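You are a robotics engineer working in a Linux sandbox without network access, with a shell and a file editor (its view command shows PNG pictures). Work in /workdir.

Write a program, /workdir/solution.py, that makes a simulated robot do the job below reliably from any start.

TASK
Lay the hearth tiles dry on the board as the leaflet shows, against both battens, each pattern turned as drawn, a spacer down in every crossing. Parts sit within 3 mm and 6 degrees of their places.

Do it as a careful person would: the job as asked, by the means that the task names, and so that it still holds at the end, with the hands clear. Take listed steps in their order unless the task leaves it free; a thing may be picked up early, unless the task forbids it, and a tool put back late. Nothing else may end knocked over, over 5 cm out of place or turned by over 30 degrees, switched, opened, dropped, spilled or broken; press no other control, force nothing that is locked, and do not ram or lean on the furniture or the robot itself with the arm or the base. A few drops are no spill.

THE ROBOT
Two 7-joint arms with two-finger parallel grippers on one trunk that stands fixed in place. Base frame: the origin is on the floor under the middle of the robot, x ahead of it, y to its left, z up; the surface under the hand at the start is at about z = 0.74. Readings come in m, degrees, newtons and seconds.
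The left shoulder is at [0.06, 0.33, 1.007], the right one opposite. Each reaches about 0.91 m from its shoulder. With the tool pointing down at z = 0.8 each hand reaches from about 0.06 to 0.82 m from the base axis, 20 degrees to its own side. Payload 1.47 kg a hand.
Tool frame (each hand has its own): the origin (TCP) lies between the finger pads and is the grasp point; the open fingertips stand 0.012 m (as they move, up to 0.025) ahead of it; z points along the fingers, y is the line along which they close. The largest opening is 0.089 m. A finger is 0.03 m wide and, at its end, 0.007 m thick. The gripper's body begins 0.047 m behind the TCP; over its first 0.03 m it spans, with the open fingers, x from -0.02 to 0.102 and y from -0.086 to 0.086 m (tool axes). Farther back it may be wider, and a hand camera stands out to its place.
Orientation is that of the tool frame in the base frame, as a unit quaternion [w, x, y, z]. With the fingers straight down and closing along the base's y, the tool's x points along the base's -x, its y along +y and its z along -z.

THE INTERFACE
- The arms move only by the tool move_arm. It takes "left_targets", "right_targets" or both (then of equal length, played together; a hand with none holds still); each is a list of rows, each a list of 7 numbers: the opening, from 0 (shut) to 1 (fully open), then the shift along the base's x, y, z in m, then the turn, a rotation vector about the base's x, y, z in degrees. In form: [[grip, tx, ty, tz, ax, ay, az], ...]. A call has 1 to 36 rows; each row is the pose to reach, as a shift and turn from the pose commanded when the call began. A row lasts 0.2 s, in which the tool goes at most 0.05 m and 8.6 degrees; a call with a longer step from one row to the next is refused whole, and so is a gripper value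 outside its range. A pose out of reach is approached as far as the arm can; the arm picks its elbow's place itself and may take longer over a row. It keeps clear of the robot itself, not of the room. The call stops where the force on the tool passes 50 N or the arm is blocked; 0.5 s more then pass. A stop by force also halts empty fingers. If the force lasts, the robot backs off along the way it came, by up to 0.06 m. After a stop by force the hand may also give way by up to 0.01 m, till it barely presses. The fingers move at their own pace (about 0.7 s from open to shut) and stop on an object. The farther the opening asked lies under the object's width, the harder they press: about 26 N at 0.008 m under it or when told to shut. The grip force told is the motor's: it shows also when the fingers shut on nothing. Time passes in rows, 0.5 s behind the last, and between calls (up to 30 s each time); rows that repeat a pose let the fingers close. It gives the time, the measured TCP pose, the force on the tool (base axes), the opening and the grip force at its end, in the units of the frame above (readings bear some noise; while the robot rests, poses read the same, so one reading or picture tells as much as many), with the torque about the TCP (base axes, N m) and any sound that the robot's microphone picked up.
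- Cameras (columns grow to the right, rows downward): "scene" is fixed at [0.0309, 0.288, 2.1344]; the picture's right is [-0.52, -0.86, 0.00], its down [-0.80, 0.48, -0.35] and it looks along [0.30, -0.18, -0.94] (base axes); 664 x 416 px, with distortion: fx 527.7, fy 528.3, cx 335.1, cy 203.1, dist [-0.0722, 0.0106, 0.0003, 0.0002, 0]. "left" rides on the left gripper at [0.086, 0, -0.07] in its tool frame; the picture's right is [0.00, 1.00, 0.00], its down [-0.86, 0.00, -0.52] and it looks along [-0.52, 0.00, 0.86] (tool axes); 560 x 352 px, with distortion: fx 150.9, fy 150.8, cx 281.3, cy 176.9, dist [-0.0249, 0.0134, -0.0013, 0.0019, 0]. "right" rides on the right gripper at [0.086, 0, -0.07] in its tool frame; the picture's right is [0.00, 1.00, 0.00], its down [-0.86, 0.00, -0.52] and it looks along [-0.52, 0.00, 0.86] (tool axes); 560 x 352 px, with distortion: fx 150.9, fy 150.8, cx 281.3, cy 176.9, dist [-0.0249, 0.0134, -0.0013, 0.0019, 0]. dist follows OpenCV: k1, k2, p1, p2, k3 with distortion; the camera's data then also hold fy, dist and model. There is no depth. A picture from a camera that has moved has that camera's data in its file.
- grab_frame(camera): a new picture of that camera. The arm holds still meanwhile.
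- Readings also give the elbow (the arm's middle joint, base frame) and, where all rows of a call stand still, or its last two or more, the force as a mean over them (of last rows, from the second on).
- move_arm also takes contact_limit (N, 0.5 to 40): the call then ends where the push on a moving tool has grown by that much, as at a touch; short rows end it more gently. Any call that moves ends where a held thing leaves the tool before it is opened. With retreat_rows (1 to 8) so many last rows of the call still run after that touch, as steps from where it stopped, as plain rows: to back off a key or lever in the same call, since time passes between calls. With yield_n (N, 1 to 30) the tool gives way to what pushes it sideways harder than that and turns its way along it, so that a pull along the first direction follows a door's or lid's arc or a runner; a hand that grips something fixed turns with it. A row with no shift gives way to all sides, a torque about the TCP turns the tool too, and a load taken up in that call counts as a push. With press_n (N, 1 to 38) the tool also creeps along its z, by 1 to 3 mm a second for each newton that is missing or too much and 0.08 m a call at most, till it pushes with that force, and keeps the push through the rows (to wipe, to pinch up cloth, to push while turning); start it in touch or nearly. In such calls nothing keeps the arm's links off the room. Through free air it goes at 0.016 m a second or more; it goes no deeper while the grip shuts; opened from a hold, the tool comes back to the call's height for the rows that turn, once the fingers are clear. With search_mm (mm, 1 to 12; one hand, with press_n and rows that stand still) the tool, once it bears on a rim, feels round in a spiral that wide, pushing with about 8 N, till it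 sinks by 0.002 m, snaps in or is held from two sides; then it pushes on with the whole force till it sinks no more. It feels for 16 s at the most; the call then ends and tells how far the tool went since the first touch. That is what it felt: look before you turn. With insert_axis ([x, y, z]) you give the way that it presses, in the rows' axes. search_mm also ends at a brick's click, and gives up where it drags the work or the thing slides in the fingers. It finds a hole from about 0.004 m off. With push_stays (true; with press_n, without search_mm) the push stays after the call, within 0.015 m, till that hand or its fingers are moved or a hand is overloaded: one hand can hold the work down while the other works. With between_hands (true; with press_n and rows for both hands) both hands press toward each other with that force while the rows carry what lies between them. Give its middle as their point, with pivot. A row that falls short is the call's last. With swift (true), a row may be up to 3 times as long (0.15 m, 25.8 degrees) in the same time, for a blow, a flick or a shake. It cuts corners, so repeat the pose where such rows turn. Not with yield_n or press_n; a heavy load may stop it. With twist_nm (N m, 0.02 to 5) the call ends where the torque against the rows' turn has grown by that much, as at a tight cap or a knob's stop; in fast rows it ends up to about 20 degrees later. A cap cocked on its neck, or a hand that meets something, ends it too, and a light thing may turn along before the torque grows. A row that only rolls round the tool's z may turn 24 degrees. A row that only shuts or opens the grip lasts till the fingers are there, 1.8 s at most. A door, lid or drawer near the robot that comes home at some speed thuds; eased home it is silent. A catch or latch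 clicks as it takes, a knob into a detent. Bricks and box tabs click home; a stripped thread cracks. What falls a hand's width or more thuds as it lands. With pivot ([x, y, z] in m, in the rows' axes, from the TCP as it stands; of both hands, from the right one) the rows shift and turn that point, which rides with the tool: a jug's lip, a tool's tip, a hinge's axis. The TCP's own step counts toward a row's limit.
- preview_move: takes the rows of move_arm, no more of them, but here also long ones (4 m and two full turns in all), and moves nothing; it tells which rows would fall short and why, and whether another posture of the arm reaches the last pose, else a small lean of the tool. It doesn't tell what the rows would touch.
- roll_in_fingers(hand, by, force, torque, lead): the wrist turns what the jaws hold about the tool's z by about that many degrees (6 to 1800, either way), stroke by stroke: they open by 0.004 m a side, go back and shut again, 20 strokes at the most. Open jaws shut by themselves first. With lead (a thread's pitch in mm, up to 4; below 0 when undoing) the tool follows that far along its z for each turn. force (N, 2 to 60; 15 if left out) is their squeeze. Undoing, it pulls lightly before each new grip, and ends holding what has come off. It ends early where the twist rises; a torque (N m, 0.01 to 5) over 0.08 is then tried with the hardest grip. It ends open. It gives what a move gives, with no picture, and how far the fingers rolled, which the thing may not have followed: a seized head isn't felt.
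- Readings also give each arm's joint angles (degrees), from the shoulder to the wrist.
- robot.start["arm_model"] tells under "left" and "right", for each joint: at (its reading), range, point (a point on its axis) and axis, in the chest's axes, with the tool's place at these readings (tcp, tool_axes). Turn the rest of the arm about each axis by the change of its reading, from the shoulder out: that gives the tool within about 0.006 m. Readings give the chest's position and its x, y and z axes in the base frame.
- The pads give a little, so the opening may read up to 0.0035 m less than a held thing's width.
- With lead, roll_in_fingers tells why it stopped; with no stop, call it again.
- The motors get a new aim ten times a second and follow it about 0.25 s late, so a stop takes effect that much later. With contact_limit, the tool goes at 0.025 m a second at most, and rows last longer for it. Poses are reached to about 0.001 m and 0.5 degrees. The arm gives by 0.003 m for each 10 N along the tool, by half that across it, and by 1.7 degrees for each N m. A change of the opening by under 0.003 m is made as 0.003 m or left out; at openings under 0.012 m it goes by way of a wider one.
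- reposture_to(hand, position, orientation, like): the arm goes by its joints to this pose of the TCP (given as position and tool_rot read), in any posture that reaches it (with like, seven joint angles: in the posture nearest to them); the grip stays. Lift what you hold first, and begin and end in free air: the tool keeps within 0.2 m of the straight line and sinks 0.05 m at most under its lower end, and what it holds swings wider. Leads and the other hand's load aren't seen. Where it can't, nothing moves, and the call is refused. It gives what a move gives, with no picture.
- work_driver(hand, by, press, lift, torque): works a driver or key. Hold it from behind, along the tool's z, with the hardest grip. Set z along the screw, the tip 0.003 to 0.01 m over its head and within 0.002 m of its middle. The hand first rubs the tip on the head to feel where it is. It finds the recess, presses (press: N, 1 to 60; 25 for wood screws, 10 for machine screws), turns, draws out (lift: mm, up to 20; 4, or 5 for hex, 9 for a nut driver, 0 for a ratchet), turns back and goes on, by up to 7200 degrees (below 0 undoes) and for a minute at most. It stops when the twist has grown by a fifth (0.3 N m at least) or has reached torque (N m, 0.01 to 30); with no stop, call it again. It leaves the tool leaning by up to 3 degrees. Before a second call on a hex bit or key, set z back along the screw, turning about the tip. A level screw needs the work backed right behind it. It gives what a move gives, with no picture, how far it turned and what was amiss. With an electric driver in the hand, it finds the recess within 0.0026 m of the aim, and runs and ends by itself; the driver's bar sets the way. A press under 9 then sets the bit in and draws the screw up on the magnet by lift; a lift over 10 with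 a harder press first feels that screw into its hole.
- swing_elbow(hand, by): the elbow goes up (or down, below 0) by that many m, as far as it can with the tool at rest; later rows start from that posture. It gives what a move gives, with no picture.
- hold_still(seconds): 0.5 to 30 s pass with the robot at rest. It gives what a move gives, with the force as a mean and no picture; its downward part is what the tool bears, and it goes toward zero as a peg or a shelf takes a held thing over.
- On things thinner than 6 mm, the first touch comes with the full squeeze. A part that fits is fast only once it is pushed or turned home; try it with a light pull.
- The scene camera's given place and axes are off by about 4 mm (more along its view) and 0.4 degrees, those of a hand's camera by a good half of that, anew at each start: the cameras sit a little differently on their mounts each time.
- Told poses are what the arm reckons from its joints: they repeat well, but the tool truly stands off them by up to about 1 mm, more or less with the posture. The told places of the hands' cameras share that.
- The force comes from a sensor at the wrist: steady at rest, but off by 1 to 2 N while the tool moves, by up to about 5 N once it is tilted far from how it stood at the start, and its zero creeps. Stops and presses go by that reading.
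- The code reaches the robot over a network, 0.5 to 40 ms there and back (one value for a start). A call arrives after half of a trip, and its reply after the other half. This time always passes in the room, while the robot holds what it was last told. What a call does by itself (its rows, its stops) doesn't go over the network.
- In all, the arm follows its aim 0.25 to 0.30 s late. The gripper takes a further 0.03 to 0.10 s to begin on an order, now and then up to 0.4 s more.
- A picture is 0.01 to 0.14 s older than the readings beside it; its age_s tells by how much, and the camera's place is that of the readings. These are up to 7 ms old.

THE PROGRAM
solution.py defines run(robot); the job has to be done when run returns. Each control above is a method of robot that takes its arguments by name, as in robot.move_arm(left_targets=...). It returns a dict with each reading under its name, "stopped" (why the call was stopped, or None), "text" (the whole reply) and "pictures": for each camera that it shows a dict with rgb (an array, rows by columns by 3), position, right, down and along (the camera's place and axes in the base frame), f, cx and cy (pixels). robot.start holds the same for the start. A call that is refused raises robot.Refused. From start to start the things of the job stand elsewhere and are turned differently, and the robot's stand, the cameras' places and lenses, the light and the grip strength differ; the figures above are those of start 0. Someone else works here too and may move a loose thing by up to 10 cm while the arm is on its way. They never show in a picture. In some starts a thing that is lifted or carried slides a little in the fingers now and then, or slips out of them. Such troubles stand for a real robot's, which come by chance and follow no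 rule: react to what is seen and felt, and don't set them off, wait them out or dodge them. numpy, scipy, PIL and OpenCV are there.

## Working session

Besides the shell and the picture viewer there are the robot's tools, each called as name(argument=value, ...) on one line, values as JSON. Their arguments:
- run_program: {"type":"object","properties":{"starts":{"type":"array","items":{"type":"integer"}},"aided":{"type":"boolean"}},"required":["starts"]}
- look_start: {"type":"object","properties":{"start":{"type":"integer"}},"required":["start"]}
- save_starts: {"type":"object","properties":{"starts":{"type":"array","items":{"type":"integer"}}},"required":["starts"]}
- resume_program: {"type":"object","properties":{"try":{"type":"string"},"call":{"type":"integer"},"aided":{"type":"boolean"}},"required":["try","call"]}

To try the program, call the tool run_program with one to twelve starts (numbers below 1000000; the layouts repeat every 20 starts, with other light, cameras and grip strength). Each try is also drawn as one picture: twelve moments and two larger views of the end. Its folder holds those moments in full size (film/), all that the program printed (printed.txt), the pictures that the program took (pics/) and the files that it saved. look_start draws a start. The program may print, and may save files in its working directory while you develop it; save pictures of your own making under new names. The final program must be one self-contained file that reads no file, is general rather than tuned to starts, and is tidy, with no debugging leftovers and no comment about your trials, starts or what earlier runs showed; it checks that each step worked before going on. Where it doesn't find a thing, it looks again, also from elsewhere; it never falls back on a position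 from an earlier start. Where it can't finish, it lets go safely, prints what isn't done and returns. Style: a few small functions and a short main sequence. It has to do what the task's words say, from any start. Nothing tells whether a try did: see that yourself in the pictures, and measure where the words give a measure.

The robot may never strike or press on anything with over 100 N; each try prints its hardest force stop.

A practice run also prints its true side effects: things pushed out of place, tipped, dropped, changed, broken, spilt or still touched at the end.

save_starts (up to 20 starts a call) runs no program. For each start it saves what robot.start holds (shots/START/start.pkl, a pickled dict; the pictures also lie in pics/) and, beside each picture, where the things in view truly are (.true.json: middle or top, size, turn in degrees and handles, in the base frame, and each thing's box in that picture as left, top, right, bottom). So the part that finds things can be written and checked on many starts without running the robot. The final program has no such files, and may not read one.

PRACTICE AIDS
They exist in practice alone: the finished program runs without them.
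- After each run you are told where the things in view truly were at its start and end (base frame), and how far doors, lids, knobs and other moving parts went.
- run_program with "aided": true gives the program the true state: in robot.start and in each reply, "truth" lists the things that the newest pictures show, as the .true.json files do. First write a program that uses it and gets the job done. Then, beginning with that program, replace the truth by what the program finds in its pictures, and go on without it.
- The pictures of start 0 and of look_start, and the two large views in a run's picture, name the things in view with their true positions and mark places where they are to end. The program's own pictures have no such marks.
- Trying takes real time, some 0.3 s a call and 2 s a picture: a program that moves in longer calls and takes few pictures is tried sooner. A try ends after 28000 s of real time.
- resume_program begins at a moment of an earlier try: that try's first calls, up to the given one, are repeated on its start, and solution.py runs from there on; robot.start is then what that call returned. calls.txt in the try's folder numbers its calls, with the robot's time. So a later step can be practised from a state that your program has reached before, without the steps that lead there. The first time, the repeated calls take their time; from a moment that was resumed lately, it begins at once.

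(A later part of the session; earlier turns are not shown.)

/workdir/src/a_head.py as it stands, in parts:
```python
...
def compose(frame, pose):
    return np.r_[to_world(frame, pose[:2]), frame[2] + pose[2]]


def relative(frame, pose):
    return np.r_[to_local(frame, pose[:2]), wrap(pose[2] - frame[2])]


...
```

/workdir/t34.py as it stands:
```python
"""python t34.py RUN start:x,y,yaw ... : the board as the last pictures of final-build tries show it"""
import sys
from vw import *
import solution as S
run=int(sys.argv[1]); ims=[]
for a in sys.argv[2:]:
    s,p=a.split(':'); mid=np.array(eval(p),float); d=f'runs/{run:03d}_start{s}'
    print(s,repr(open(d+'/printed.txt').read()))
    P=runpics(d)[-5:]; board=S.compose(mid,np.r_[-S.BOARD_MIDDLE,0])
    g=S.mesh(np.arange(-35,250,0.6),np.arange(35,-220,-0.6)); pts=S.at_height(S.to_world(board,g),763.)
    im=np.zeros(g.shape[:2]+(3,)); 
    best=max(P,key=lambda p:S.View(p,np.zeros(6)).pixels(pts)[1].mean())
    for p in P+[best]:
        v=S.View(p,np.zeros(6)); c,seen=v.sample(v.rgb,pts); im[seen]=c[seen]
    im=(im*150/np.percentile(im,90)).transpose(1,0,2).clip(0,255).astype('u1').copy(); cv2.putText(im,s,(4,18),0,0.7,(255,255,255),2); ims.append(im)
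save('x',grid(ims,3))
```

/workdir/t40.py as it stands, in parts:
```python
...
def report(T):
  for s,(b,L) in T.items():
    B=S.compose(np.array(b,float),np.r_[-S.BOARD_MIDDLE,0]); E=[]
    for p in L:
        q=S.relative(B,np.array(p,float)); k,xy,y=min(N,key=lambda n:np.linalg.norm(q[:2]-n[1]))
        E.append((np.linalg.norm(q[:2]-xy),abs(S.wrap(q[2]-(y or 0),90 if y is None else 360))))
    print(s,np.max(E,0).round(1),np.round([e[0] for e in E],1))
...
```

run_program(starts=[121,122,123,124,125,126,127,128])

```text
start 121: the program ran to its end; ended at 1640 s after 836 calls; force stops 0; side effects: none; picture: runs/075_start121/film.png
truly, at the start (base frame, m): tile layout board middle [0.525, -0.019, 0.75], turned -91.0 degrees; black and red corner tile middle [0.491, 0.275, 0.745], turned -88.0 degrees; plain red tile middle [0.406, 0.194, 0.745], turned -5.0 degrees; plain red tile middle [0.42, -0.285, 0.745], turned -89.0 degrees; black and red corner tile middle [0.343, -0.221, 0.745], turned 59.0 degrees; beige star tile middle [0.636, -0.304, 0.745], turned -47.0 degrees; blue half rosette tile middle [0.723, 0.154, 0.745], turned 57.0 degrees; blue half rosette tile middle [0.463, -0.215, 0.745], turned -1.0 degrees; beige star tile middle [0.326, 0.215, 0.745], turned -72.0 degrees; black and red corner tile middle [0.558, 0.169, 0.745], turned -69.0 degrees; plain red tile middle [0.708, 0.236, 0.745], turned 180.0 degrees; plain red tile middle [0.552, -0.272, 0.745], turned 88.0 degrees; black and red corner tile middle [0.575, -0.197, 0.745], turned -5.0 degrees; green tile spacer middle [0.317, 0.071, 0.753], turned 22.0 degrees; green tile spacer middle [0.325, 0.119, 0.753], turned -160.0 degrees; green tile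 spacer middle [0.371, 0.061, 0.753], turned -100.0 degrees
truly, at the end (base frame, m): tile layout board middle [0.525, -0.019, 0.75], turned -91.0 degrees; black and red corner tile middle [0.482, 0.064, 0.758], turned -2.0 degrees; plain red tile middle [0.591, 0.006, 0.758], turned -2.0 degrees; plain red tile middle [0.48, 0.008, 0.758], turned -92.0 degrees; black and red corner tile middle [0.478, -0.101, 0.758], turned 88.0 degrees; beige star tile middle [0.533, -0.103, 0.758], turned -2.0 degrees; blue half rosette tile middle [0.534, -0.048, 0.758], turned 88.0 degrees; blue half rosette tile middle [0.537, 0.007, 0.758], turned -91.0 degrees; beige star tile middle [0.538, 0.062, 0.758], turned -91.0 degrees; black and red corner tile middle [0.593, 0.061, 0.758], turned -92.0 degrees; plain red tile middle [0.479, -0.047, 0.758], turned 179.0 degrees; plain red tile middle [0.59, -0.05, 0.758], turned 89.0 degrees; black and red corner tile middle [0.589, -0.105, 0.758], turned 179.0 degrees; green tile spacer middle [0.509, 0.035, 0.768], turned -2.0 degrees; green tile spacer middle [0.506, -0.075, 0.768], turned 178.0 degrees; green tile spacer middle [0.565, 0.034, 0.768], turned -91.0 degrees

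start 122: the program ran to its end; ended at 1365 s after 693 calls; force stops 0; side effects: none; picture: runs/075_start122/film.png
truly, at the start (base frame, m): tile layout board middle [0.533, -0.02, 0.75], turned -87.0 degrees; black and red corner tile middle [0.554, 0.26, 0.745], turned -106.0 degrees; plain red tile middle [0.373, 0.176, 0.745], turned -153.0 degrees; plain red tile middle [0.43, -0.3, 0.745], turned -79.0 degrees; black and red corner tile middle [0.334, -0.194, 0.745], turned 34.0 degrees; beige star tile middle [0.707, -0.192, 0.745], turned 16.0 degrees; blue half rosette tile middle [0.639, 0.197, 0.745], turned -62.0 degrees; blue half rosette tile middle [0.476, -0.212, 0.745], turned 1.0 degrees; beige star tile middle [0.319, 0.256, 0.745], turned -90.0 degrees; black and red corner tile middle [0.469, 0.192, 0.745], turned -74.0 degrees; plain red tile middle [0.654, 0.313, 0.745], turned 176.0 degrees; plain red tile middle [0.532, -0.293, 0.745], turned -58.0 degrees; black and red corner tile middle [0.618, -0.243, 0.745], turned -7.0 degrees; green tile spacer middle [0.303, 0.191, 0.753], turned 59.0 degrees; green tile spacer middle [0.367, 0.068, 0.753], turned 54.0 degrees; green tile spacer middle [0.309, 0.093, 0.753], turned 150.0 degrees
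truly, at the end (base frame, m): tile layout board middle [0.533, -0.02, 0.75], turned -87.0 degrees; black and red corner tile middle [0.483, 0.059, 0.758], turned 3.0 degrees; plain red tile middle [0.597, 0.01, 0.758], turned -177.0 degrees; plain red tile middle [0.486, 0.004, 0.758], turned -86.0 degrees; black and red corner tile middle [0.494, -0.106, 0.758], turned 93.0 degrees; beige star tile middle [0.549, -0.103, 0.758], turned 3.0 degrees; blue half rosette tile middle [0.541, 0.007, 0.758], turned -87.0 degrees; blue half rosette tile middle [0.545, -0.049, 0.758], turned 94.0 degrees; beige star tile middle [0.538, 0.062, 0.758], turned -87.0 degrees; black and red corner tile middle [0.594, 0.065, 0.758], turned -87.0 degrees; plain red tile middle [0.49, -0.052, 0.758], turned -177.0 degrees; plain red tile middle [0.6, -0.045, 0.758], turned 3.0 degrees; black and red corner tile middle [0.604, -0.101, 0.758], turned -177.0 degrees; green tile spacer middle [0.52, -0.078, 0.768], turned 3.0 degrees; green tile spacer middle [0.567, 0.036, 0.768], turned 93.0 degrees; green tile spacer middle [0.512, 0.033, 0.768], turned -177.0 degrees

start 123: the program ran to its end; ended at 1374 s after 686 calls; force stops 0; side effects: none; picture: runs/075_start123/film.png
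truly, at the start (base frame, m): tile layout board middle [0.439, -0.071, 0.75], turned -87.0 degrees; black and red corner tile middle [0.45, 0.28, 0.745], turned 66.0 degrees; plain red tile middle [0.35, 0.113, 0.745], turned -95.0 degrees; plain red tile middle [0.334, -0.346, 0.745], turned -161.0 degrees; black and red corner tile middle [0.352, -0.256, 0.745], turned 171.0 degrees; beige star tile middle [0.661, -0.25, 0.745], turned -3.0 degrees; blue half rosette tile middle [0.537, 0.176, 0.745], turned -106.0 degrees; blue half rosette tile middle [0.429, -0.277, 0.745], turned 0.0 degrees; beige star tile middle [0.359, 0.236, 0.745], turned -138.0 degrees; black and red corner tile middle [0.447, 0.163, 0.745], turned -85.0 degrees; plain red tile middle [0.552, 0.27, 0.745], turned 118.0 degrees; plain red tile middle [0.513, -0.33, 0.745], turned -170.0 degrees; black and red corner tile middle [0.588, -0.266, 0.745], turned -7.0 degrees; green tile spacer middle [0.26, 0.091, 0.753], turned -144.0 degrees; green tile spacer middle [0.248, 0.044, 0.753], turned 171.0 degrees; green tile spacer middle [0.257, -0.01, 0.753], turned -30.0 degrees
truly, at the end (base frame, m): tile layout board middle [0.47, -0.069, 0.75], turned -86.0 degrees; black and red corner tile middle [0.42, 0.01, 0.758], turned 3.0 degrees; plain red tile middle [0.534, -0.038, 0.758], turned -87.0 degrees; plain red tile middle [0.423, -0.044, 0.758], turned -86.0 degrees; black and red corner tile middle [0.541, -0.147, 0.758], turned -177.0 degrees; beige star tile middle [0.485, -0.151, 0.758], turned 3.0 degrees; blue half rosette tile middle [0.482, -0.096, 0.758], turned 93.0 degrees; blue half rosette tile middle [0.479, -0.041, 0.758], turned -86.0 degrees; beige star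 tile middle [0.476, 0.014, 0.758], turned -176.0 degrees; black and red corner tile middle [0.53, 0.017, 0.758], turned -87.0 degrees; plain red tile middle [0.427, -0.1, 0.758], turned 93.0 degrees; plain red tile middle [0.537, -0.092, 0.758], turned -176.0 degrees; black and red corner tile middle [0.43, -0.155, 0.758], turned 94.0 degrees; green tile spacer middle [0.45, -0.015, 0.768], turned -176.0 degrees; green tile spacer middle [0.453, -0.07, 0.768], turned -177.0 degrees; green tile spacer middle [0.505, -0.012, 0.768], turned 4.0 degrees

start 124: the program ran to its end; ended at 1405 s after 697 calls; force stops 0; side effects: none; picture: runs/075_start124/film.png
truly, at the start (base frame, m): tile layout board middle [0.585, -0.06, 0.75], turned -86.0 degrees; black and red corner tile middle [0.551, 0.265, 0.745], turned -23.0 degrees; plain red tile middle [0.465, 0.173, 0.745], turned -4.0 degrees; plain red tile middle [0.483, -0.334, 0.745], turned -113.0 degrees; black and red corner tile middle [0.467, -0.246, 0.745], turned -2.0 degrees; beige star tile middle [0.794, -0.383, 0.745], turned 20.0 degrees; blue half rosette tile middle [0.65, 0.155, 0.745], turned -115.0 degrees; blue half rosette tile middle [0.573, -0.293, 0.745], turned -5.0 degrees; beige star tile middle [0.453, 0.286, 0.745], turned 179.0 degrees; black and red corner tile middle [0.545, 0.157, 0.745], turned -82.0 degrees; plain red tile middle [0.661, 0.317, 0.745], turned -70.0 degrees; plain red tile middle [0.684, -0.356, 0.745], turned 144.0 degrees; black and red corner tile middle [0.685, -0.259, 0.745], turned -6.0 degrees; green tile spacer middle [0.427, 0.099, 0.753], turned -80.0 degrees; green tile spacer middle [0.355, 0.03, 0.753], turned 42.0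 degrees; green tile spacer middle [0.35, -0.024, 0.753], turned -93.0 degrees
truly, at the end (base frame, m): tile layout board middle [0.585, -0.06, 0.75], turned -86.0 degrees; black and red corner tile middle [0.546, -0.147, 0.758], turned 94.0 degrees; plain red tile middle [0.537, -0.036, 0.758], turned 4.0 degrees; plain red tile middle [0.652, -0.084, 0.758], turned -86.0 degrees; black and red corner tile middle [0.533, 0.018, 0.758], turned 4.0 degrees; beige star tile middle [0.601, -0.143, 0.758], turned 95.0 degrees; blue half rosette tile middle [0.592, -0.032, 0.758], turned -86.0 degrees; blue half rosette tile middle [0.596, -0.088, 0.758], turned 94.0 degrees; beige star tile middle [0.589, 0.022, 0.758], turned -176.0 degrees; black and red corner tile middle [0.644, 0.026, 0.758], turned -86.0 degrees; plain red tile middle [0.541, -0.091, 0.758], turned -176.0 degrees; plain red tile middle [0.648, -0.029, 0.758], turned -176.0 degrees; black and red corner tile middle [0.657, -0.139, 0.758], turned -176.0 degrees; green tile spacer middle [0.562, -0.007, 0.768], turned 4.0 degrees; green tile spacer middle [0.566, -0.061, 0.768], turned -85.0 degrees; green tile spacer middle [0.622, -0.058, 0.768], turned -86.0 degrees

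start 125: the program ran to its end; ended at 1237 s after 628 calls; force stops 0; side effects: none; picture: runs/075_start125/film.png
truly, at the start (base frame, m): tile layout board middle [0.486, -0.124, 0.75], turned -89.0 degrees; black and red corner tile middle [0.501, 0.237, 0.745], turned -178.0 degrees; plain red tile middle [0.324, 0.033, 0.745], turned -2.0 degrees; plain red tile middle [0.385, -0.38, 0.745], turned 70.0 degrees; black and red corner tile middle [0.372, -0.3, 0.745], turned 2.0 degrees; beige star tile middle [0.567, -0.402, 0.745], turned 19.0 degrees; blue half rosette tile middle [0.59, 0.064, 0.745], turned 43.0 degrees; blue half rosette tile middle [0.47, -0.302, 0.745], turned -2.0 degrees; beige star tile middle [0.378, 0.193, 0.745], turned -63.0 degrees; black and red corner tile middle [0.478, 0.132, 0.745], turned 62.0 degrees; plain red tile middle [0.71, 0.124, 0.745], turned -1.0 degrees; plain red tile middle [0.474, -0.406, 0.745], turned 29.0 degrees; black and red corner tile middle [0.582, -0.315, 0.745], turned -97.0 degrees; green tile spacer middle [0.336, -0.062, 0.753], turned -99.0 degrees; green tile spacer middle [0.269, -0.125, 0.753], turned -116.0 degrees; green tile spacer middle [0.254, 0.037, 0.753], turned 5.0 degrees
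truly, at the end (base frame, m): tile layout board middle [0.486, -0.124, 0.75], turned -89.0 degrees; black and red corner tile middle [0.439, -0.043, 0.758], turned 1.0 degrees; plain red tile middle [0.551, -0.096, 0.758], turned 1.0 degrees; plain red tile middle [0.441, -0.098, 0.758], turned 91.0 degrees; black and red corner tile middle [0.554, -0.207, 0.758], turned -179.0 degrees; beige star tile middle [0.498, -0.207, 0.758], turned 91.0 degrees; blue half rosette tile middle [0.497, -0.152, 0.758], turned 91.0 degrees; blue half rosette tile middle [0.496, -0.097, 0.758], turned -89.0 degrees; beige star tile middle [0.495, -0.042, 0.758], turned -89.0 degrees; black and red corner tile middle [0.55, -0.041, 0.758], turned -89.0 degrees; plain red tile middle [0.442, -0.153, 0.758], turned 1.0 degrees; plain red tile middle [0.553, -0.151, 0.758], turned 91.0 degrees; black and red corner tile middle [0.443, -0.209, 0.758], turned 91.0 degrees; green tile spacer middle [0.524, -0.069, 0.768], turned -89.0 degrees; green tile spacer middle [0.526, -0.179, 0.768], turned -179.0 degrees; green tile spacer middle [0.468, -0.07, 0.768], turned 1.0 degrees

start 126: the program ran to its end; ended at 1266 s after 646 calls; force stops 0; side effects: none; picture: runs/075_start126/film.png
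truly, at the start (base frame, m): tile layout board middle [0.481, 0.037, 0.75], turned -95.0 degrees; black and red corner tile middle [0.493, 0.328, 0.745], turned 85.0 degrees; plain red tile middle [0.38, 0.293, 0.745], turned -95.0 degrees; plain red tile middle [0.352, -0.249, 0.745], turned -116.0 degrees; black and red corner tile middle [0.318, -0.158, 0.745], turned -154.0 degrees; beige star tile middle [0.597, -0.247, 0.745], turned -179.0 degrees; blue half rosette tile middle [0.538, 0.226, 0.745], turned -86.0 degrees; blue half rosette tile middle [0.43, -0.155, 0.745], turned 5.0 degrees; beige star tile middle [0.356, 0.393, 0.745], turned -5.0 degrees; black and red corner tile middle [0.467, 0.249, 0.745], turned -94.0 degrees; plain red tile middle [0.625, 0.255, 0.745], turned 114.0 degrees; plain red tile middle [0.505, -0.255, 0.745], turned -96.0 degrees; black and red corner tile middle [0.535, -0.172, 0.745], turned 4.0 degrees; green tile spacer middle [0.245, 0.181, 0.753], turned -79.0 degrees; green tile spacer middle [0.291, 0.157, 0.753], turned -6.0 degrees; green tile spacer middle [0.32, 0.071, 0.753], turned -18.0 degrees
truly, at the end (base frame, m): tile layout board middle [0.481, 0.037, 0.75], turned -95.0 degrees; black and red corner tile middle [0.443, 0.122, 0.758], turned -5.0 degrees; plain red tile middle [0.439, 0.068, 0.758], turned -95.0 degrees; plain red tile middle [0.433, 0.014, 0.758], turned -95.0 degrees; black and red corner tile middle [0.428, -0.042, 0.758], turned 85.0 degrees; beige star tile middle [0.483, -0.047, 0.758], turned 175.0 degrees; blue half rosette tile middle [0.494, 0.063, 0.758], turned -95.0 degrees; blue half rosette tile middle [0.489, 0.009, 0.758], turned 85.0 degrees; beige star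 tile middle [0.499, 0.118, 0.758], turned -5.0 degrees; black and red corner tile middle [0.554, 0.113, 0.758], turned -95.0 degrees; plain red tile middle [0.549, 0.058, 0.758], turned 85.0 degrees; plain red tile middle [0.544, 0.004, 0.758], turned -95.0 degrees; black and red corner tile middle [0.539, -0.051, 0.758], turned 175.0 degrees; green tile spacer middle [0.458, -0.016, 0.768], turned -95.0 degrees; green tile spacer middle [0.468, 0.093, 0.768], turned -5.0 degrees; green tile spacer middle [0.524, 0.088, 0.768], turned -5.0 degrees

start 127: the program ran to its end; ended at 1310 s after 677 calls; force stops 0; side effects: none; picture: runs/075_start127/film.png
truly, at the start (base frame, m): tile layout board middle [0.549, -0.113, 0.75], turned -91.0 degrees; black and red corner tile middle [0.525, 0.246, 0.745], turned 40.0 degrees; plain red tile middle [0.407, 0.085, 0.745], turned -13.0 degrees; plain red tile middle [0.468, -0.397, 0.745], turned -107.0 degrees; black and red corner tile middle [0.406, -0.315, 0.745], turned 0.0 degrees; beige star tile middle [0.635, -0.413, 0.745], turned -25.0 degrees; blue half rosette tile middle [0.636, 0.08, 0.745], turned 145.0 degrees; blue half rosette tile middle [0.505, -0.299, 0.745], turned 43.0 degrees; beige star tile middle [0.423, 0.183, 0.745], turned -40.0 degrees; black and red corner tile middle [0.556, 0.132, 0.745], turned -90.0 degrees; plain red tile middle [0.665, 0.234, 0.745], turned -18.0 degrees; plain red tile middle [0.55, -0.422, 0.745], turned 73.0 degrees; black and red corner tile middle [0.601, -0.3, 0.745], turned -63.0 degrees; green tile spacer middle [0.39, -0.054, 0.753], turned -112.0 degrees; green tile spacer middle [0.335, -0.004, 0.753], turned -70.0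 degrees; green tile spacer middle [0.305, -0.078, 0.753], turned -93.0 degrees
truly, at the end (base frame, m): tile layout board middle [0.549, -0.113, 0.75], turned -91.0 degrees; black and red corner tile middle [0.504, -0.196, 0.758], turned 89.0 degrees; plain red tile middle [0.505, -0.086, 0.758], turned -1.0 degrees; plain red tile middle [0.616, -0.087, 0.758], turned -91.0 degrees; black and red corner tile middle [0.506, -0.03, 0.758], turned -1.0 degrees; beige star tile middle [0.559, -0.197, 0.758], turned -1.0 degrees; blue half rosette tile middle [0.56, -0.141, 0.758], turned 89.0 degrees; blue half rosette tile middle [0.56, -0.087, 0.758], turned -90.0 degrees; beige star tile middle [0.561, -0.031, 0.758], turned 0.0 degrees; black and red corner tile middle [0.617, -0.032, 0.758], turned -91.0 degrees; plain red tile middle [0.504, -0.14, 0.758], turned -91.0 degrees; plain red tile middle [0.615, -0.143, 0.758], turned 179.0 degrees; black and red corner tile middle [0.614, -0.198, 0.758], turned 179.0 degrees; green tile spacer middle [0.589, -0.059, 0.768], turned -91.0 degrees; green tile spacer middle [0.533, -0.059, 0.768], turned -91.0 degrees; green tile spacer middle [0.533, -0.114, 0.768], turned -91.0 degrees

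start 128: the program ran to its end; ended at 1344 s after 694 calls; force stops 0; side effects: none; picture: runs/075_start128/film.png
truly, at the start (base frame, m): tile layout board middle [0.615, 0.09, 0.75], turned -90.0 degrees; black and red corner tile middle [0.587, 0.434, 0.745], turned -157.0 degrees; plain red tile middle [0.502, 0.267, 0.745], turned 174.0 degrees; plain red tile middle [0.505, -0.197, 0.745], turned 11.0 degrees; black and red corner tile middle [0.497, -0.096, 0.745], turned -5.0 degrees; beige star tile middle [0.687, -0.207, 0.745], turned -25.0 degrees; blue half rosette tile middle [0.726, 0.298, 0.745], turned -105.0 degrees; blue half rosette tile middle [0.596, -0.086, 0.745], turned -167.0 degrees; beige star tile middle [0.445, 0.446, 0.745], turned 163.0 degrees; black and red corner tile middle [0.606, 0.298, 0.745], turned -61.0 degrees; plain red tile middle [0.764, 0.46, 0.745], turned 76.0 degrees; plain red tile middle [0.584, -0.176, 0.745], turned -4.0 degrees; black and red corner tile middle [0.697, -0.094, 0.745], turned -7.0 degrees; green tile spacer middle [0.402, 0.271, 0.753], turned -67.0 degrees; green tile spacer middle [0.47, 0.129, 0.753], turned -81.0 degrees; green tile spacer middle [0.446, 0.228, 0.753], turned 87.0 degrees
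truly, at the end (base frame, m): tile layout board middle [0.615, 0.09, 0.75], turned -90.0 degrees; black and red corner tile middle [0.57, 0.172, 0.758], turned 0.0 degrees; plain red tile middle [0.681, 0.117, 0.758], turned 180.0 degrees; plain red tile middle [0.57, 0.117, 0.758], turned 0.0 degrees; black and red corner tile middle [0.681, 0.006, 0.758], turned 180.0 degrees; beige star tile middle [0.626, 0.006, 0.758], turned 0.0 degrees; blue half rosette tile middle [0.626, 0.116, 0.758], turned -90.0 degrees; blue half rosette tile middle [0.626, 0.062, 0.758], turned 90.0 degrees; beige star tile middle [0.626, 0.172, 0.758], turned 90.0 degrees; black and red corner tile middle [0.681, 0.172, 0.758], turned -90.0 degrees; plain red tile middle [0.57, 0.062, 0.758], turned 0.0 degrees; plain red tile middle [0.681, 0.061, 0.758], turned 0.0 degrees; black and red corner tile middle [0.571, 0.007, 0.758], turned 89.0 degrees; green tile spacer middle [0.598, 0.034, 0.768], turned -90.0 degrees; green tile spacer middle [0.654, 0.144, 0.768], turned -90.0 degrees; green tile spacer middle [0.597, 0.144, 0.768], turned 90.0 degrees
```

```bash
cd /workdir; wc solution.py; sed -n 1,60p solution.py; grep -n "^def \|^class " solution.py | wc -l; grep -n -i "start [0-9]\|trial\|debug\|truth\|open(\|np.load\|imwrite" solution.py; tail -60 solution.py
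```

```text
 1620 10079 78781 solution.py
"""Lay the hearth tiles, spacers and border strips on the layout board.

Lengths are in mm and angles in degrees. A pose is (x, y, yaw). The board's frame has its
origin in the inner corner of the battens, x along the long batten and y toward it.
"""
from collections import Counter, namedtuple
from contextlib import suppress

import cv2
import numpy as np
from scipy import ndimage, optimize
from scipy.spatial import ConvexHull
from scipy.spatial.transform import Rotation

TABLE, SLAB, BATTEN = 740.0, 752.0, 760.0
BOARD_MIDDLE, BOARD_HALF = np.array([108.0, -92.0]), np.array([130.0, 116.0])
# The table, the slab and the two battens, each as its pose, half sizes and top.
GROUND_BLOCKS = [((0, 0, 0), (2000, 2000), TABLE), ((108, -92, 0), BOARD_HALF, SLAB),
                 ((108, 12, 0), (130, 12), BATTEN), ((-11, -92, 0), (11, 116), BATTEN)]
SLACK = 0.2  # the joints are laid this much wider than drawn, for the spacers to go in
JOINT = 3 + SLACK
PITCH = 52 + JOINT

# shade is the weight of brightness in matching a kind; worst and stray are the misfits that still
# count as one, flat on the table and anywhere else.
Kind = namedtuple('Kind', 'half height symmetry shade worst stray')
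KINDS = {
    'corner': Kind((26, 26), 11, 360, 0.2, 0.2, 0.8),
    'red': Kind((26, 26), 11, 90, 0.2, 0.15, 0.95),
    'star': Kind((26, 26), 11, 90, 0.5, 0.4, 0.8),
    'blue': Kind((26, 26), 11, 360, 0.2, 0.15, 0.8),
    'strip': Kind((53.5, 9), 14, 180, 0.1, 0.2, 1.1),
    'spacer': Kind((11, 11), 26, 90, 0.5, 0.25, 0.4),
}
KNOB = (6, 6)
SEAT = SLAB + 2.4  # the foot of a spacer whose disc rests on the tiles

# base is the height of the middle of a part's underside, tilt a rotation vector about x and y.
Part = namedtuple('Part', 'kind pose base tilt', defaults=[TABLE, (0.0, 0.0)])

# Log colour ratios (red/green, green/blue) and log brightness, less those of the table's wood.
RED, BLACK, BLUE = (0.52, 0.0, -0.3), (-0.14, -0.28, -0.85), (-0.49, -0.62, -0.2)
BEIGE, GREEN, DARK_GREEN = (-0.055, 0.0, 0.4), (-0.83, 0.45, -0.1), (-0.83, 0.45, -0.75)
WOOD, PINE = (0.0, 0.0, 0.0), (0.065, 0.105)
GREY, SHADOW = (-0.15, -0.2, -0.6), (-0.1, -0.15, -1.2)  # the slab in a part's shade, and a joint
WOOD_OVER_WHITE = (0.145, 0.245, -0.5)  # the table's wood against the gripper's white body


class Trouble(Exception):
    """A step did not work as planned."""


class Blocked(Trouble):
    """A hand did not get where it was sent."""


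# ---------------------------------------------------------------- geometry

def heading(angle):
    return np.array([np.cos(np.radians(angle)), np.sin(np.radians(angle))])
111


def get_ready(site):
    for hand in site.hands:
        hand.unfold()
    persist(site.survey, 3)
    for hand in site.hands[::-1]:
        persist(lambda: site.gauge_height(hand), 3)
        persist(lambda: site.gauge_camera(hand), 3, site.survey)
    persist(site.survey, 3)
    site.spots = [part.pose[:2] for part in site.loose]


def unlaid(site):
    return [(kind, place) for kind, place in leaflet() if not any((part.pose == place).all() for part in site.laid)]


def lay(site, kind, place):
    step = set_spacer if kind == 'spacer' else lay_tile
    persist(lambda: step(site, kind, place), 10, lambda: regroup(site))


def lay_all(site):
    for kind, place in leaflet():
        lay(site, kind, place)


def check_all(site):
    """Look the work over, and set anew any spacer that has left its crossing."""
    for rounds_left in (2, 1, 0):
        faults = [part for part in site.laid if not persist(lambda: true_up(site, part), 3)]
        strays = [part for part in faults if part.kind == 'spacer']
        if not strays or not rounds_left:
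            break
        site.laid = [part for part in site.laid if all(part is not stray for stray in strays)]
        for stray in strays:
            site.lost = site.in_base(stray)
            lay(site, stray.kind, stray.pose)
    for part in faults:
        print(f'Not done: the {part.kind} part at {part.pose[:2].round()} on the board is out of true.')


def stand_down(site):
    free_hand(site)
    site.draw_back()


def run(robot):
    site = Site(robot)
    try:
        get_ready(site)
        lay_all(site)
        check_all(site)
    except Trouble as trouble:
        left = [kind for kind, _ in unlaid(site)]
        print(f'Stopped, as {trouble}. Not done: {", ".join(left + ["the last check"])}.')
    try:
        persist(lambda: stand_down(site), 3)
    except Trouble as trouble:
        print(f'The hands are not drawn back, as {trouble}.')
```

```bash
cd /workdir && cat > t59.py <<'E'
from t40 import report
report({121:((525,-19,-91),[(482,64,-2),(591,6,-2),(480,8,-92),(478,-101,88),(533,-103,-2),(534,-48,88),(537,7,-91),(538,62,-91),(593,61,-92),(479,-47,179),(590,-50,89),(589,-105,179),(509,35,-2),(506,-75,178),(565,34,-91)]),
122:((533,-20,-87),[(483,59,3),(597,10,-177),(486,4,-86),(494,-106,93),(549,-103,3),(541,7,-87),(545,-49,94),(538,62,-87),(594,65,-87),(490,-52,-177),(600,-45,3),(604,-101,-177),(520,-78,3),(567,36,93),(512,33,-177)]),
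123:((470,-69,-86),[(420,10,3),(534,-38,-87),(423,-44,-86),(541,-147,-177),(485,-151,3),(482,-96,93),(479,-41,-86),(476,14,-176),(530,17,-87),(427,-100,93),(537,-92,-176),(430,-155,94),(450,-15,-176),(453,-70,-177),(505,-12,4)]),
124:((585,-60,-86),[(546,-147,94),(537,-36,4),(652,-84,-86),(533,18,4),(601,-143,95),(592,-32,-86),(596,-88,94),(589,22,-176),(644,26,-86),(541,-91,-176),(648,-29,-176),(657,-139,-176),(562,-7,4),(566,-61,-85),(622,-58,-86)]),
125:((486,-124,-89),[(439,-43,1),(551,-96,1),(441,-98,91),(554,-207,-179),(498,-207,91),(497,-152,91),(496,-97,-89),(495,-42,-89),(550,-41,-89),(442,-153,1),(553,-151,91),(443,-209,91),(524,-69,-89),(526,-179,-179),(468,-70,1)]),
126:((481,37,-95),[(443,122,-5),(439,68,-95),(433,14,-95),(428,-42,85),(483,-47,175),(494,63,-95),(489,9,85),(499,118,-5),(554,113,-95),(549,58,85),(544,4,-95),(539,-51,175),(458,-16,-95),(468,93,-5),(524,88,-5)]),
127:((549,-113,-91),[(504,-196,89),(505,-86,-1),(616,-87,-91),(506,-30,-1),(559,-197,-1),(560,-141,89),(560,-87,-90),(561,-31,0),(617,-32,-91),(504,-140,-91),(615,-143,179),(614,-198,179),(589,-59,-91),(533,-59,-91),(533,-114,-91)]),
128:((615,90,-90),[(570,172,0),(681,117,180),(570,117,0),(681,6,180),(626,6,0),(626,116,-90),(626,62,90),(626,172,90),(681,172,-90),(570,62,0),(681,61,0),(571,7,89),(598,34,-90),(654,144,-90),(597,144,90)])})
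E
python t59.py; python t34.py 075 121:525,-19,-91.4 122:533,-20,-87 123:470,-69,-86.5 124:585,-60,-86 125:486,-124,-89 126:481,37,-95 127:549,-113,-91 128:615,90,-90; cat t42.py; head -30 runs/075_start123/calls.txt | cut -c1-200; ls runs/075_start123/pics | head -40
```

```text
121 [1.9 1. ] [0.5 1.  1.7 1.6 1.8 1.7 1.  1.  1.  1.7 1.9 1.9 0.9 1.7 1. ]
122 [1.9 1. ] [1.9 0.6 1.8 1.  1.  1.7 1.7 1.8 0.7 1.8 0.6 1.7 1.8 1.7 1.8]
123 [1.9 1. ] [0.5 0.5 1.7 0.7 1.8 0.9 0.3 0.9 0.4 1.1 0.9 1.9 0.8 0.9 0.4]
124 [2.7 1. ] [1.4 2.2 1.  2.5 1.2 2.1 2.1 1.4 1.2 2.1 1.1 0.9 2.7 2.7 1.5]
125 [1.6 0. ] [1.6 0.5 0.6 1.3 0.5 0.5 0.6 0.6 0.6 0.5 0.5 1.3 0.5 0.6 0.6]
126 [2. 0.] [1.4 0.6 2.  1.9 1.8 0.3 1.  0.3 0.1 0.2 0.7 0.7 1.9 1.3 0.1]
127 [1. 1.] [0.9 0.9 0.6 0.5 0.9 0.5 0.9 0.5 0.6 0.6 1.  1.  0.6 0.9 0.9]
128 [1.6 1. ] [1.  0.  1.  1.  1.  1.  0.  0.  0.  1.  1.  0.  0.7 0.7 1.6]
121 ''
122 ''
123 ''
124 ''
125 ''
126 ''
127 ''
128 ''
import sys
from vw import *
import solution as S
d=sys.argv[1]; mid=np.array(eval(sys.argv[2]),float); lo,hi,k=map(int,sys.argv[3:6])
P=[p for p in runpics(d) if lo<=int(os.path.basename(p['file']).split('_')[0])<=hi][::k]
board=S.compose(mid,np.r_[-S.BOARD_MIDDLE,0]); ims=[]
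g=S.mesh(np.arange(-60,280,1.25),np.arange(50,-250,-1.25)); pts=S.at_height(S.to_world(board,g),763.)
for p in P:
    v=S.View(p,np.zeros(6)); c,seen=v.sample(v.rgb,pts); im=(c*seen[...,None]).transpose(1,0,2)
    im=(im*1.2).clip(0,255).astype('u1').copy(); cv2.putText(im,os.path.basename(p['file'])[:-4],(4,18),0,0.6,(255,255,255),2); ims.append(im)
save('x',grid(ims,7))
1 6.1 s reposture_to
2 8.0 s reposture_to
3 9.9 s move_arm
4 9.9 s grab_frame
5 12.9 s move_arm
6 12.9 s grab_frame
7 15.9 s move_arm
8 15.9 s grab_frame
9 18.4 s move_arm
10 19.1 s reposture_to
11 20.9 s move_arm
12 20.9 s grab_frame
13 23.9 s move_arm
14 23.9 s grab_frame
15 26.9 s move_arm
16 26.9 s grab_frame
17 41.2 s move_arm
18 41.2 s grab_frame
19 42.8 s move_arm
20 42.8 s grab_frame
21 45.6 s move_arm
22 49.2 s move_arm
23 52.3 s move_arm
24 52.4 s grab_frame
25 54.2 s move_arm
26 54.2 s grab_frame
27 56.5 s move_arm
28 56.5 s grab_frame
29 58.7 s move_arm
30 58.7 s grab_frame
000_left.json
000_left.png
000_right.json
000_right.png
000_scene.json
000_scene.png
005_right.json
005_right.png
008_right.json
008_right.png
010_right.json
010_right.png
015_left.json
015_left.png
018_left.json
018_left.png
020_left.json
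020_left.png
023_left.json
023_left.png
025_left.json
025_left.png
030_left.json
030_left.png
033_left.json
033_left.png
035_left.json
035_left.png
037_left.json
037_left.png
040_left.json
040_left.png
042_left.json
042_left.png
044_left.json
044_left.png
047_left.json
047_left.png
049_left.json
049_left.png
```

View /workdir/view/x.png

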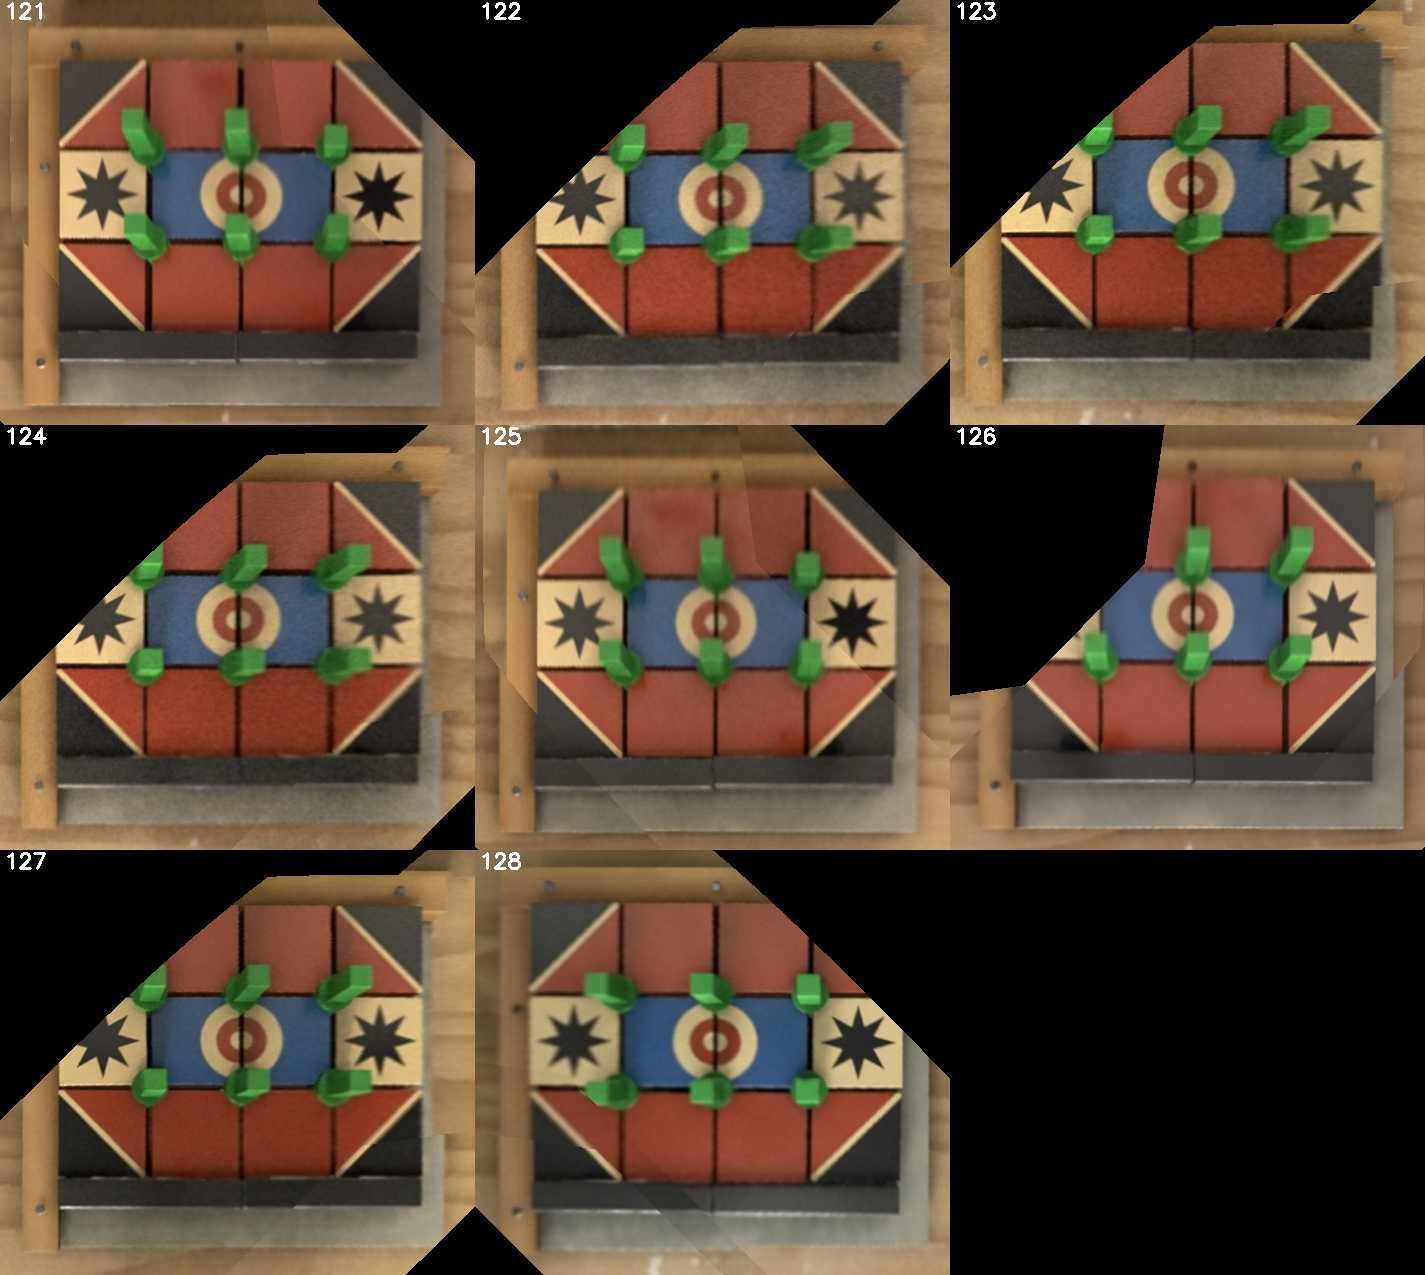

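View /workdir/runs/075_start123/film.png

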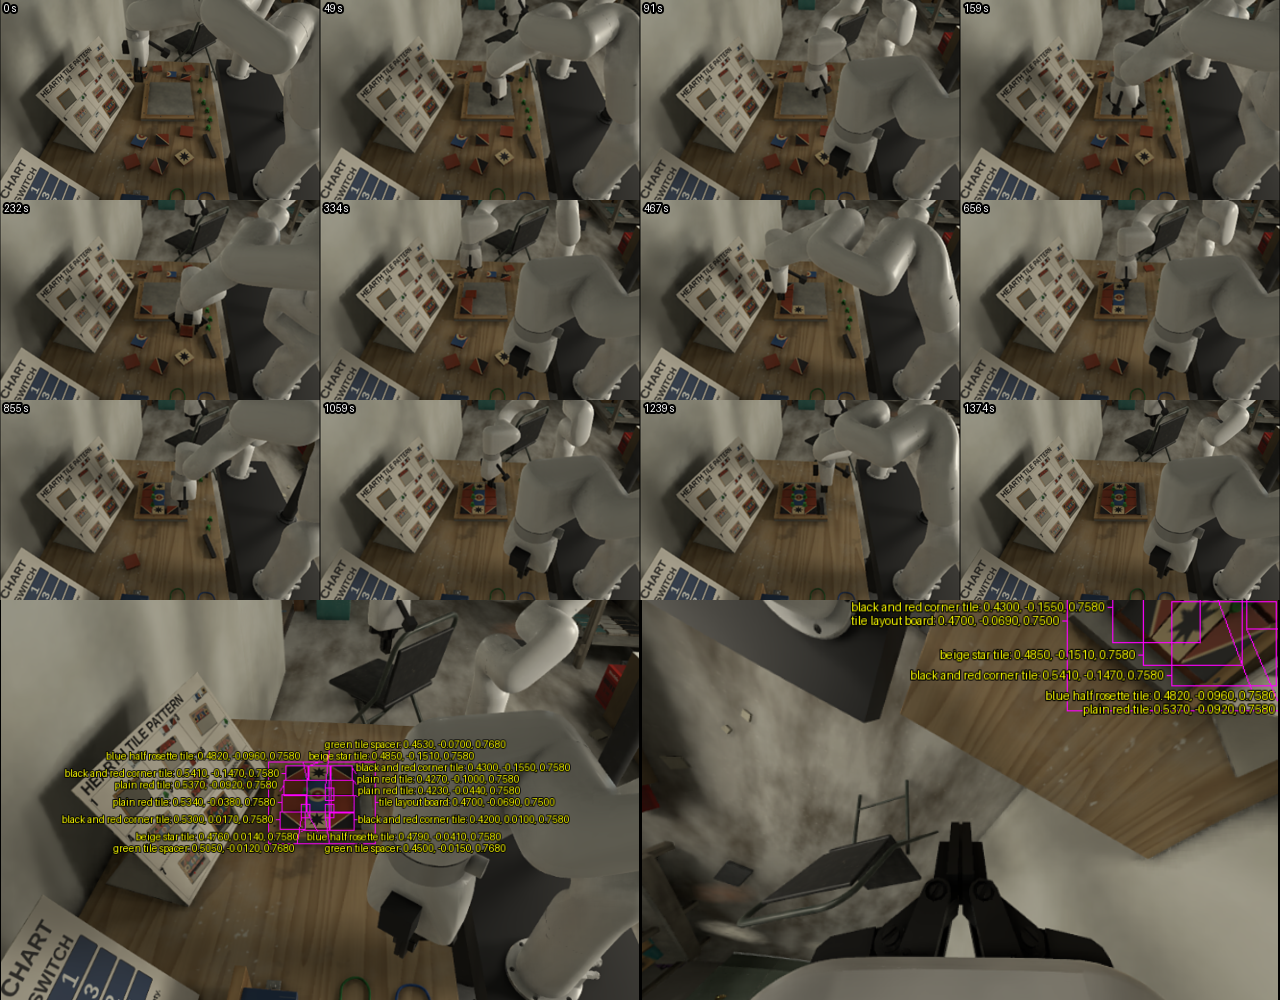

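```bash
cd /workdir && python t42.py runs/075_start123 470,-69,-86.5 0 75 1; cat > t60.py <<'E'
import numpy as np, t40, solution as S
ALL={}
t40.report=lambda T: ALL.update(T)
import t56,t57,t59
N=t40.N; D={}
for s,(b,L) in ALL.items():
    B=S.compose(np.array(b,float),np.r_[-S.BOARD_MIDDLE,0]); rows=[[],[],[]]; cols=[[],[],[],[]]
    for p in L:
        q=S.relative(B,np.array(p,float)); i=min(range(len(N)),key=lambda i:np.linalg.norm(q[:2]-N[i][1]))
        e=q[:2]-N[i][1]; D.setdefault(i,[]).append(e)
        if i<12: rows[i//4].append(e[1]); cols[i%4].append(e[0])
    print(s,'rows y',np.round([np.mean(r) for r in rows],1),'cols x',np.round([np.mean(c) for c in cols],1))
for i in sorted(D): print(N[i][:2],len(D[i]),np.mean(D[i],0).round(2),np.std(D[i],0).round(2))
E
python t60.py
```

```text
109 rows y [-0.3 -1.  -1.5] cols x [ 0.1 -0.1  0.1  0.7]
110 rows y [-0.6 -0.8 -1. ] cols x [0.3 0.8 1.  1.5]
111 rows y [-0. -0.  0.] cols x [0.5 0.7 1.  1. ]
112 rows y [-0.2 -0.5 -1.2] cols x [0.5 0.5 0.8 0.8]
113 rows y [-0.   0.2 -1. ] cols x [-0.  -0.   0.3  1. ]
114 rows y [-0. -0.  0.] cols x [-0.   0.3  0.3  0.7]
115 rows y [-0.4 -0.7 -1. ] cols x [ 0.6  0.3 -0.   0.7]
116 rows y [ 0.3  0.8 -0. ] cols x [ 0.4  0.1 -0.2  0.2]
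117 rows y [-0.4 -0.9 -1. ] cols x [0.7 0.9 1.4 1.5]
118 rows y [0.5 1.  0.7] cols x [0.5 0.9 1.5 1.5]
119 rows y [-0.  -0.3 -0.5] cols x [-0.  -0.   0.   0.3]
120 rows y [-0.3 -1.  -1.5] cols x [-0.   1.   0.7  0.7]
121 rows y [-0.2 -0.5 -1.2] cols x [0.5 0.8 1.2 0.8]
122 rows y [-0.2 -0.8 -0.9] cols x [0.4 0.5 1.3 1.1]
123 rows y [-0.4 -0.5 -1.1] cols x [-0.1 -0.3 -0.2 -0.1]
124 rows y [-0.7 -1.5 -1.9] cols x [ 0.5 -0.1  0.4  0.9]
125 rows y [-0.  -0.5 -0.8] cols x [0.2 0.2 0.2 0.9]
126 rows y [-0.2 -0.7 -1.4] cols x [ 0.1 -0.  -0.8  0.1]
127 rows y [ 0.5  0.  -0.2] cols x [-0.2  0.5  0.1  0.8]
128 rows y [-0.  -0.  -0.8] cols x [-0.   0.3  0.3  0.7]
('t', (26, -26)) 18 [ 0.26 -0.11] [0.44 0.6 ]
('t', (81, -26)) 20 [ 0.47 -0.22] [0.51 0.45]
('t', (136, -26)) 20 [ 0.58 -0.1 ] [0.72 0.42]
('t', (191, -26)) 20 [ 1.04 -0.09] [0.8  0.49]
('t', (26, -81)) 20 [ 0.32 -0.19] [0.44 0.91]
('t', (81, -81)) 20 [ 0.38 -0.27] [0.58 0.89]
('t', (136, -81)) 20 [ 0.38 -0.47] [0.66 0.75]
('t', (191, -81)) 20 [ 0.65 -0.6 ] [0.46 0.84]
('t', (26, -136)) 20 [ 0.14 -0.85] [0.36 0.98]
('t', (81, -136)) 20 [ 0.24 -0.88] [0.53 0.89]
('t', (136, -136)) 20 [ 0.45 -0.88] [0.77 0.65]
('t', (191, -136)) 20 [ 0.67 -0.66] [0.69 0.76]
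('s', (53.5, -53.5)) 16 [0.36 0.03] [0.43 0.75]
('s', (108.5, -53.5)) 7 [ 0.63 -0.19] [0.44 0.69]
('s', (163.5, -53.5)) 6 [ 0.72 -0.26] [0.44 0.63]
('s', (53.5, -108.5)) 15 [ 0.22 -0.58] [0.58 1.09]
('s', (108.5, -108.5)) 7 [ 0.27 -0.53] [0.85 1.1 ]
('s', (163.5, -108.5)) 11 [ 0.72 -0.81] [0.73 0.89]
```

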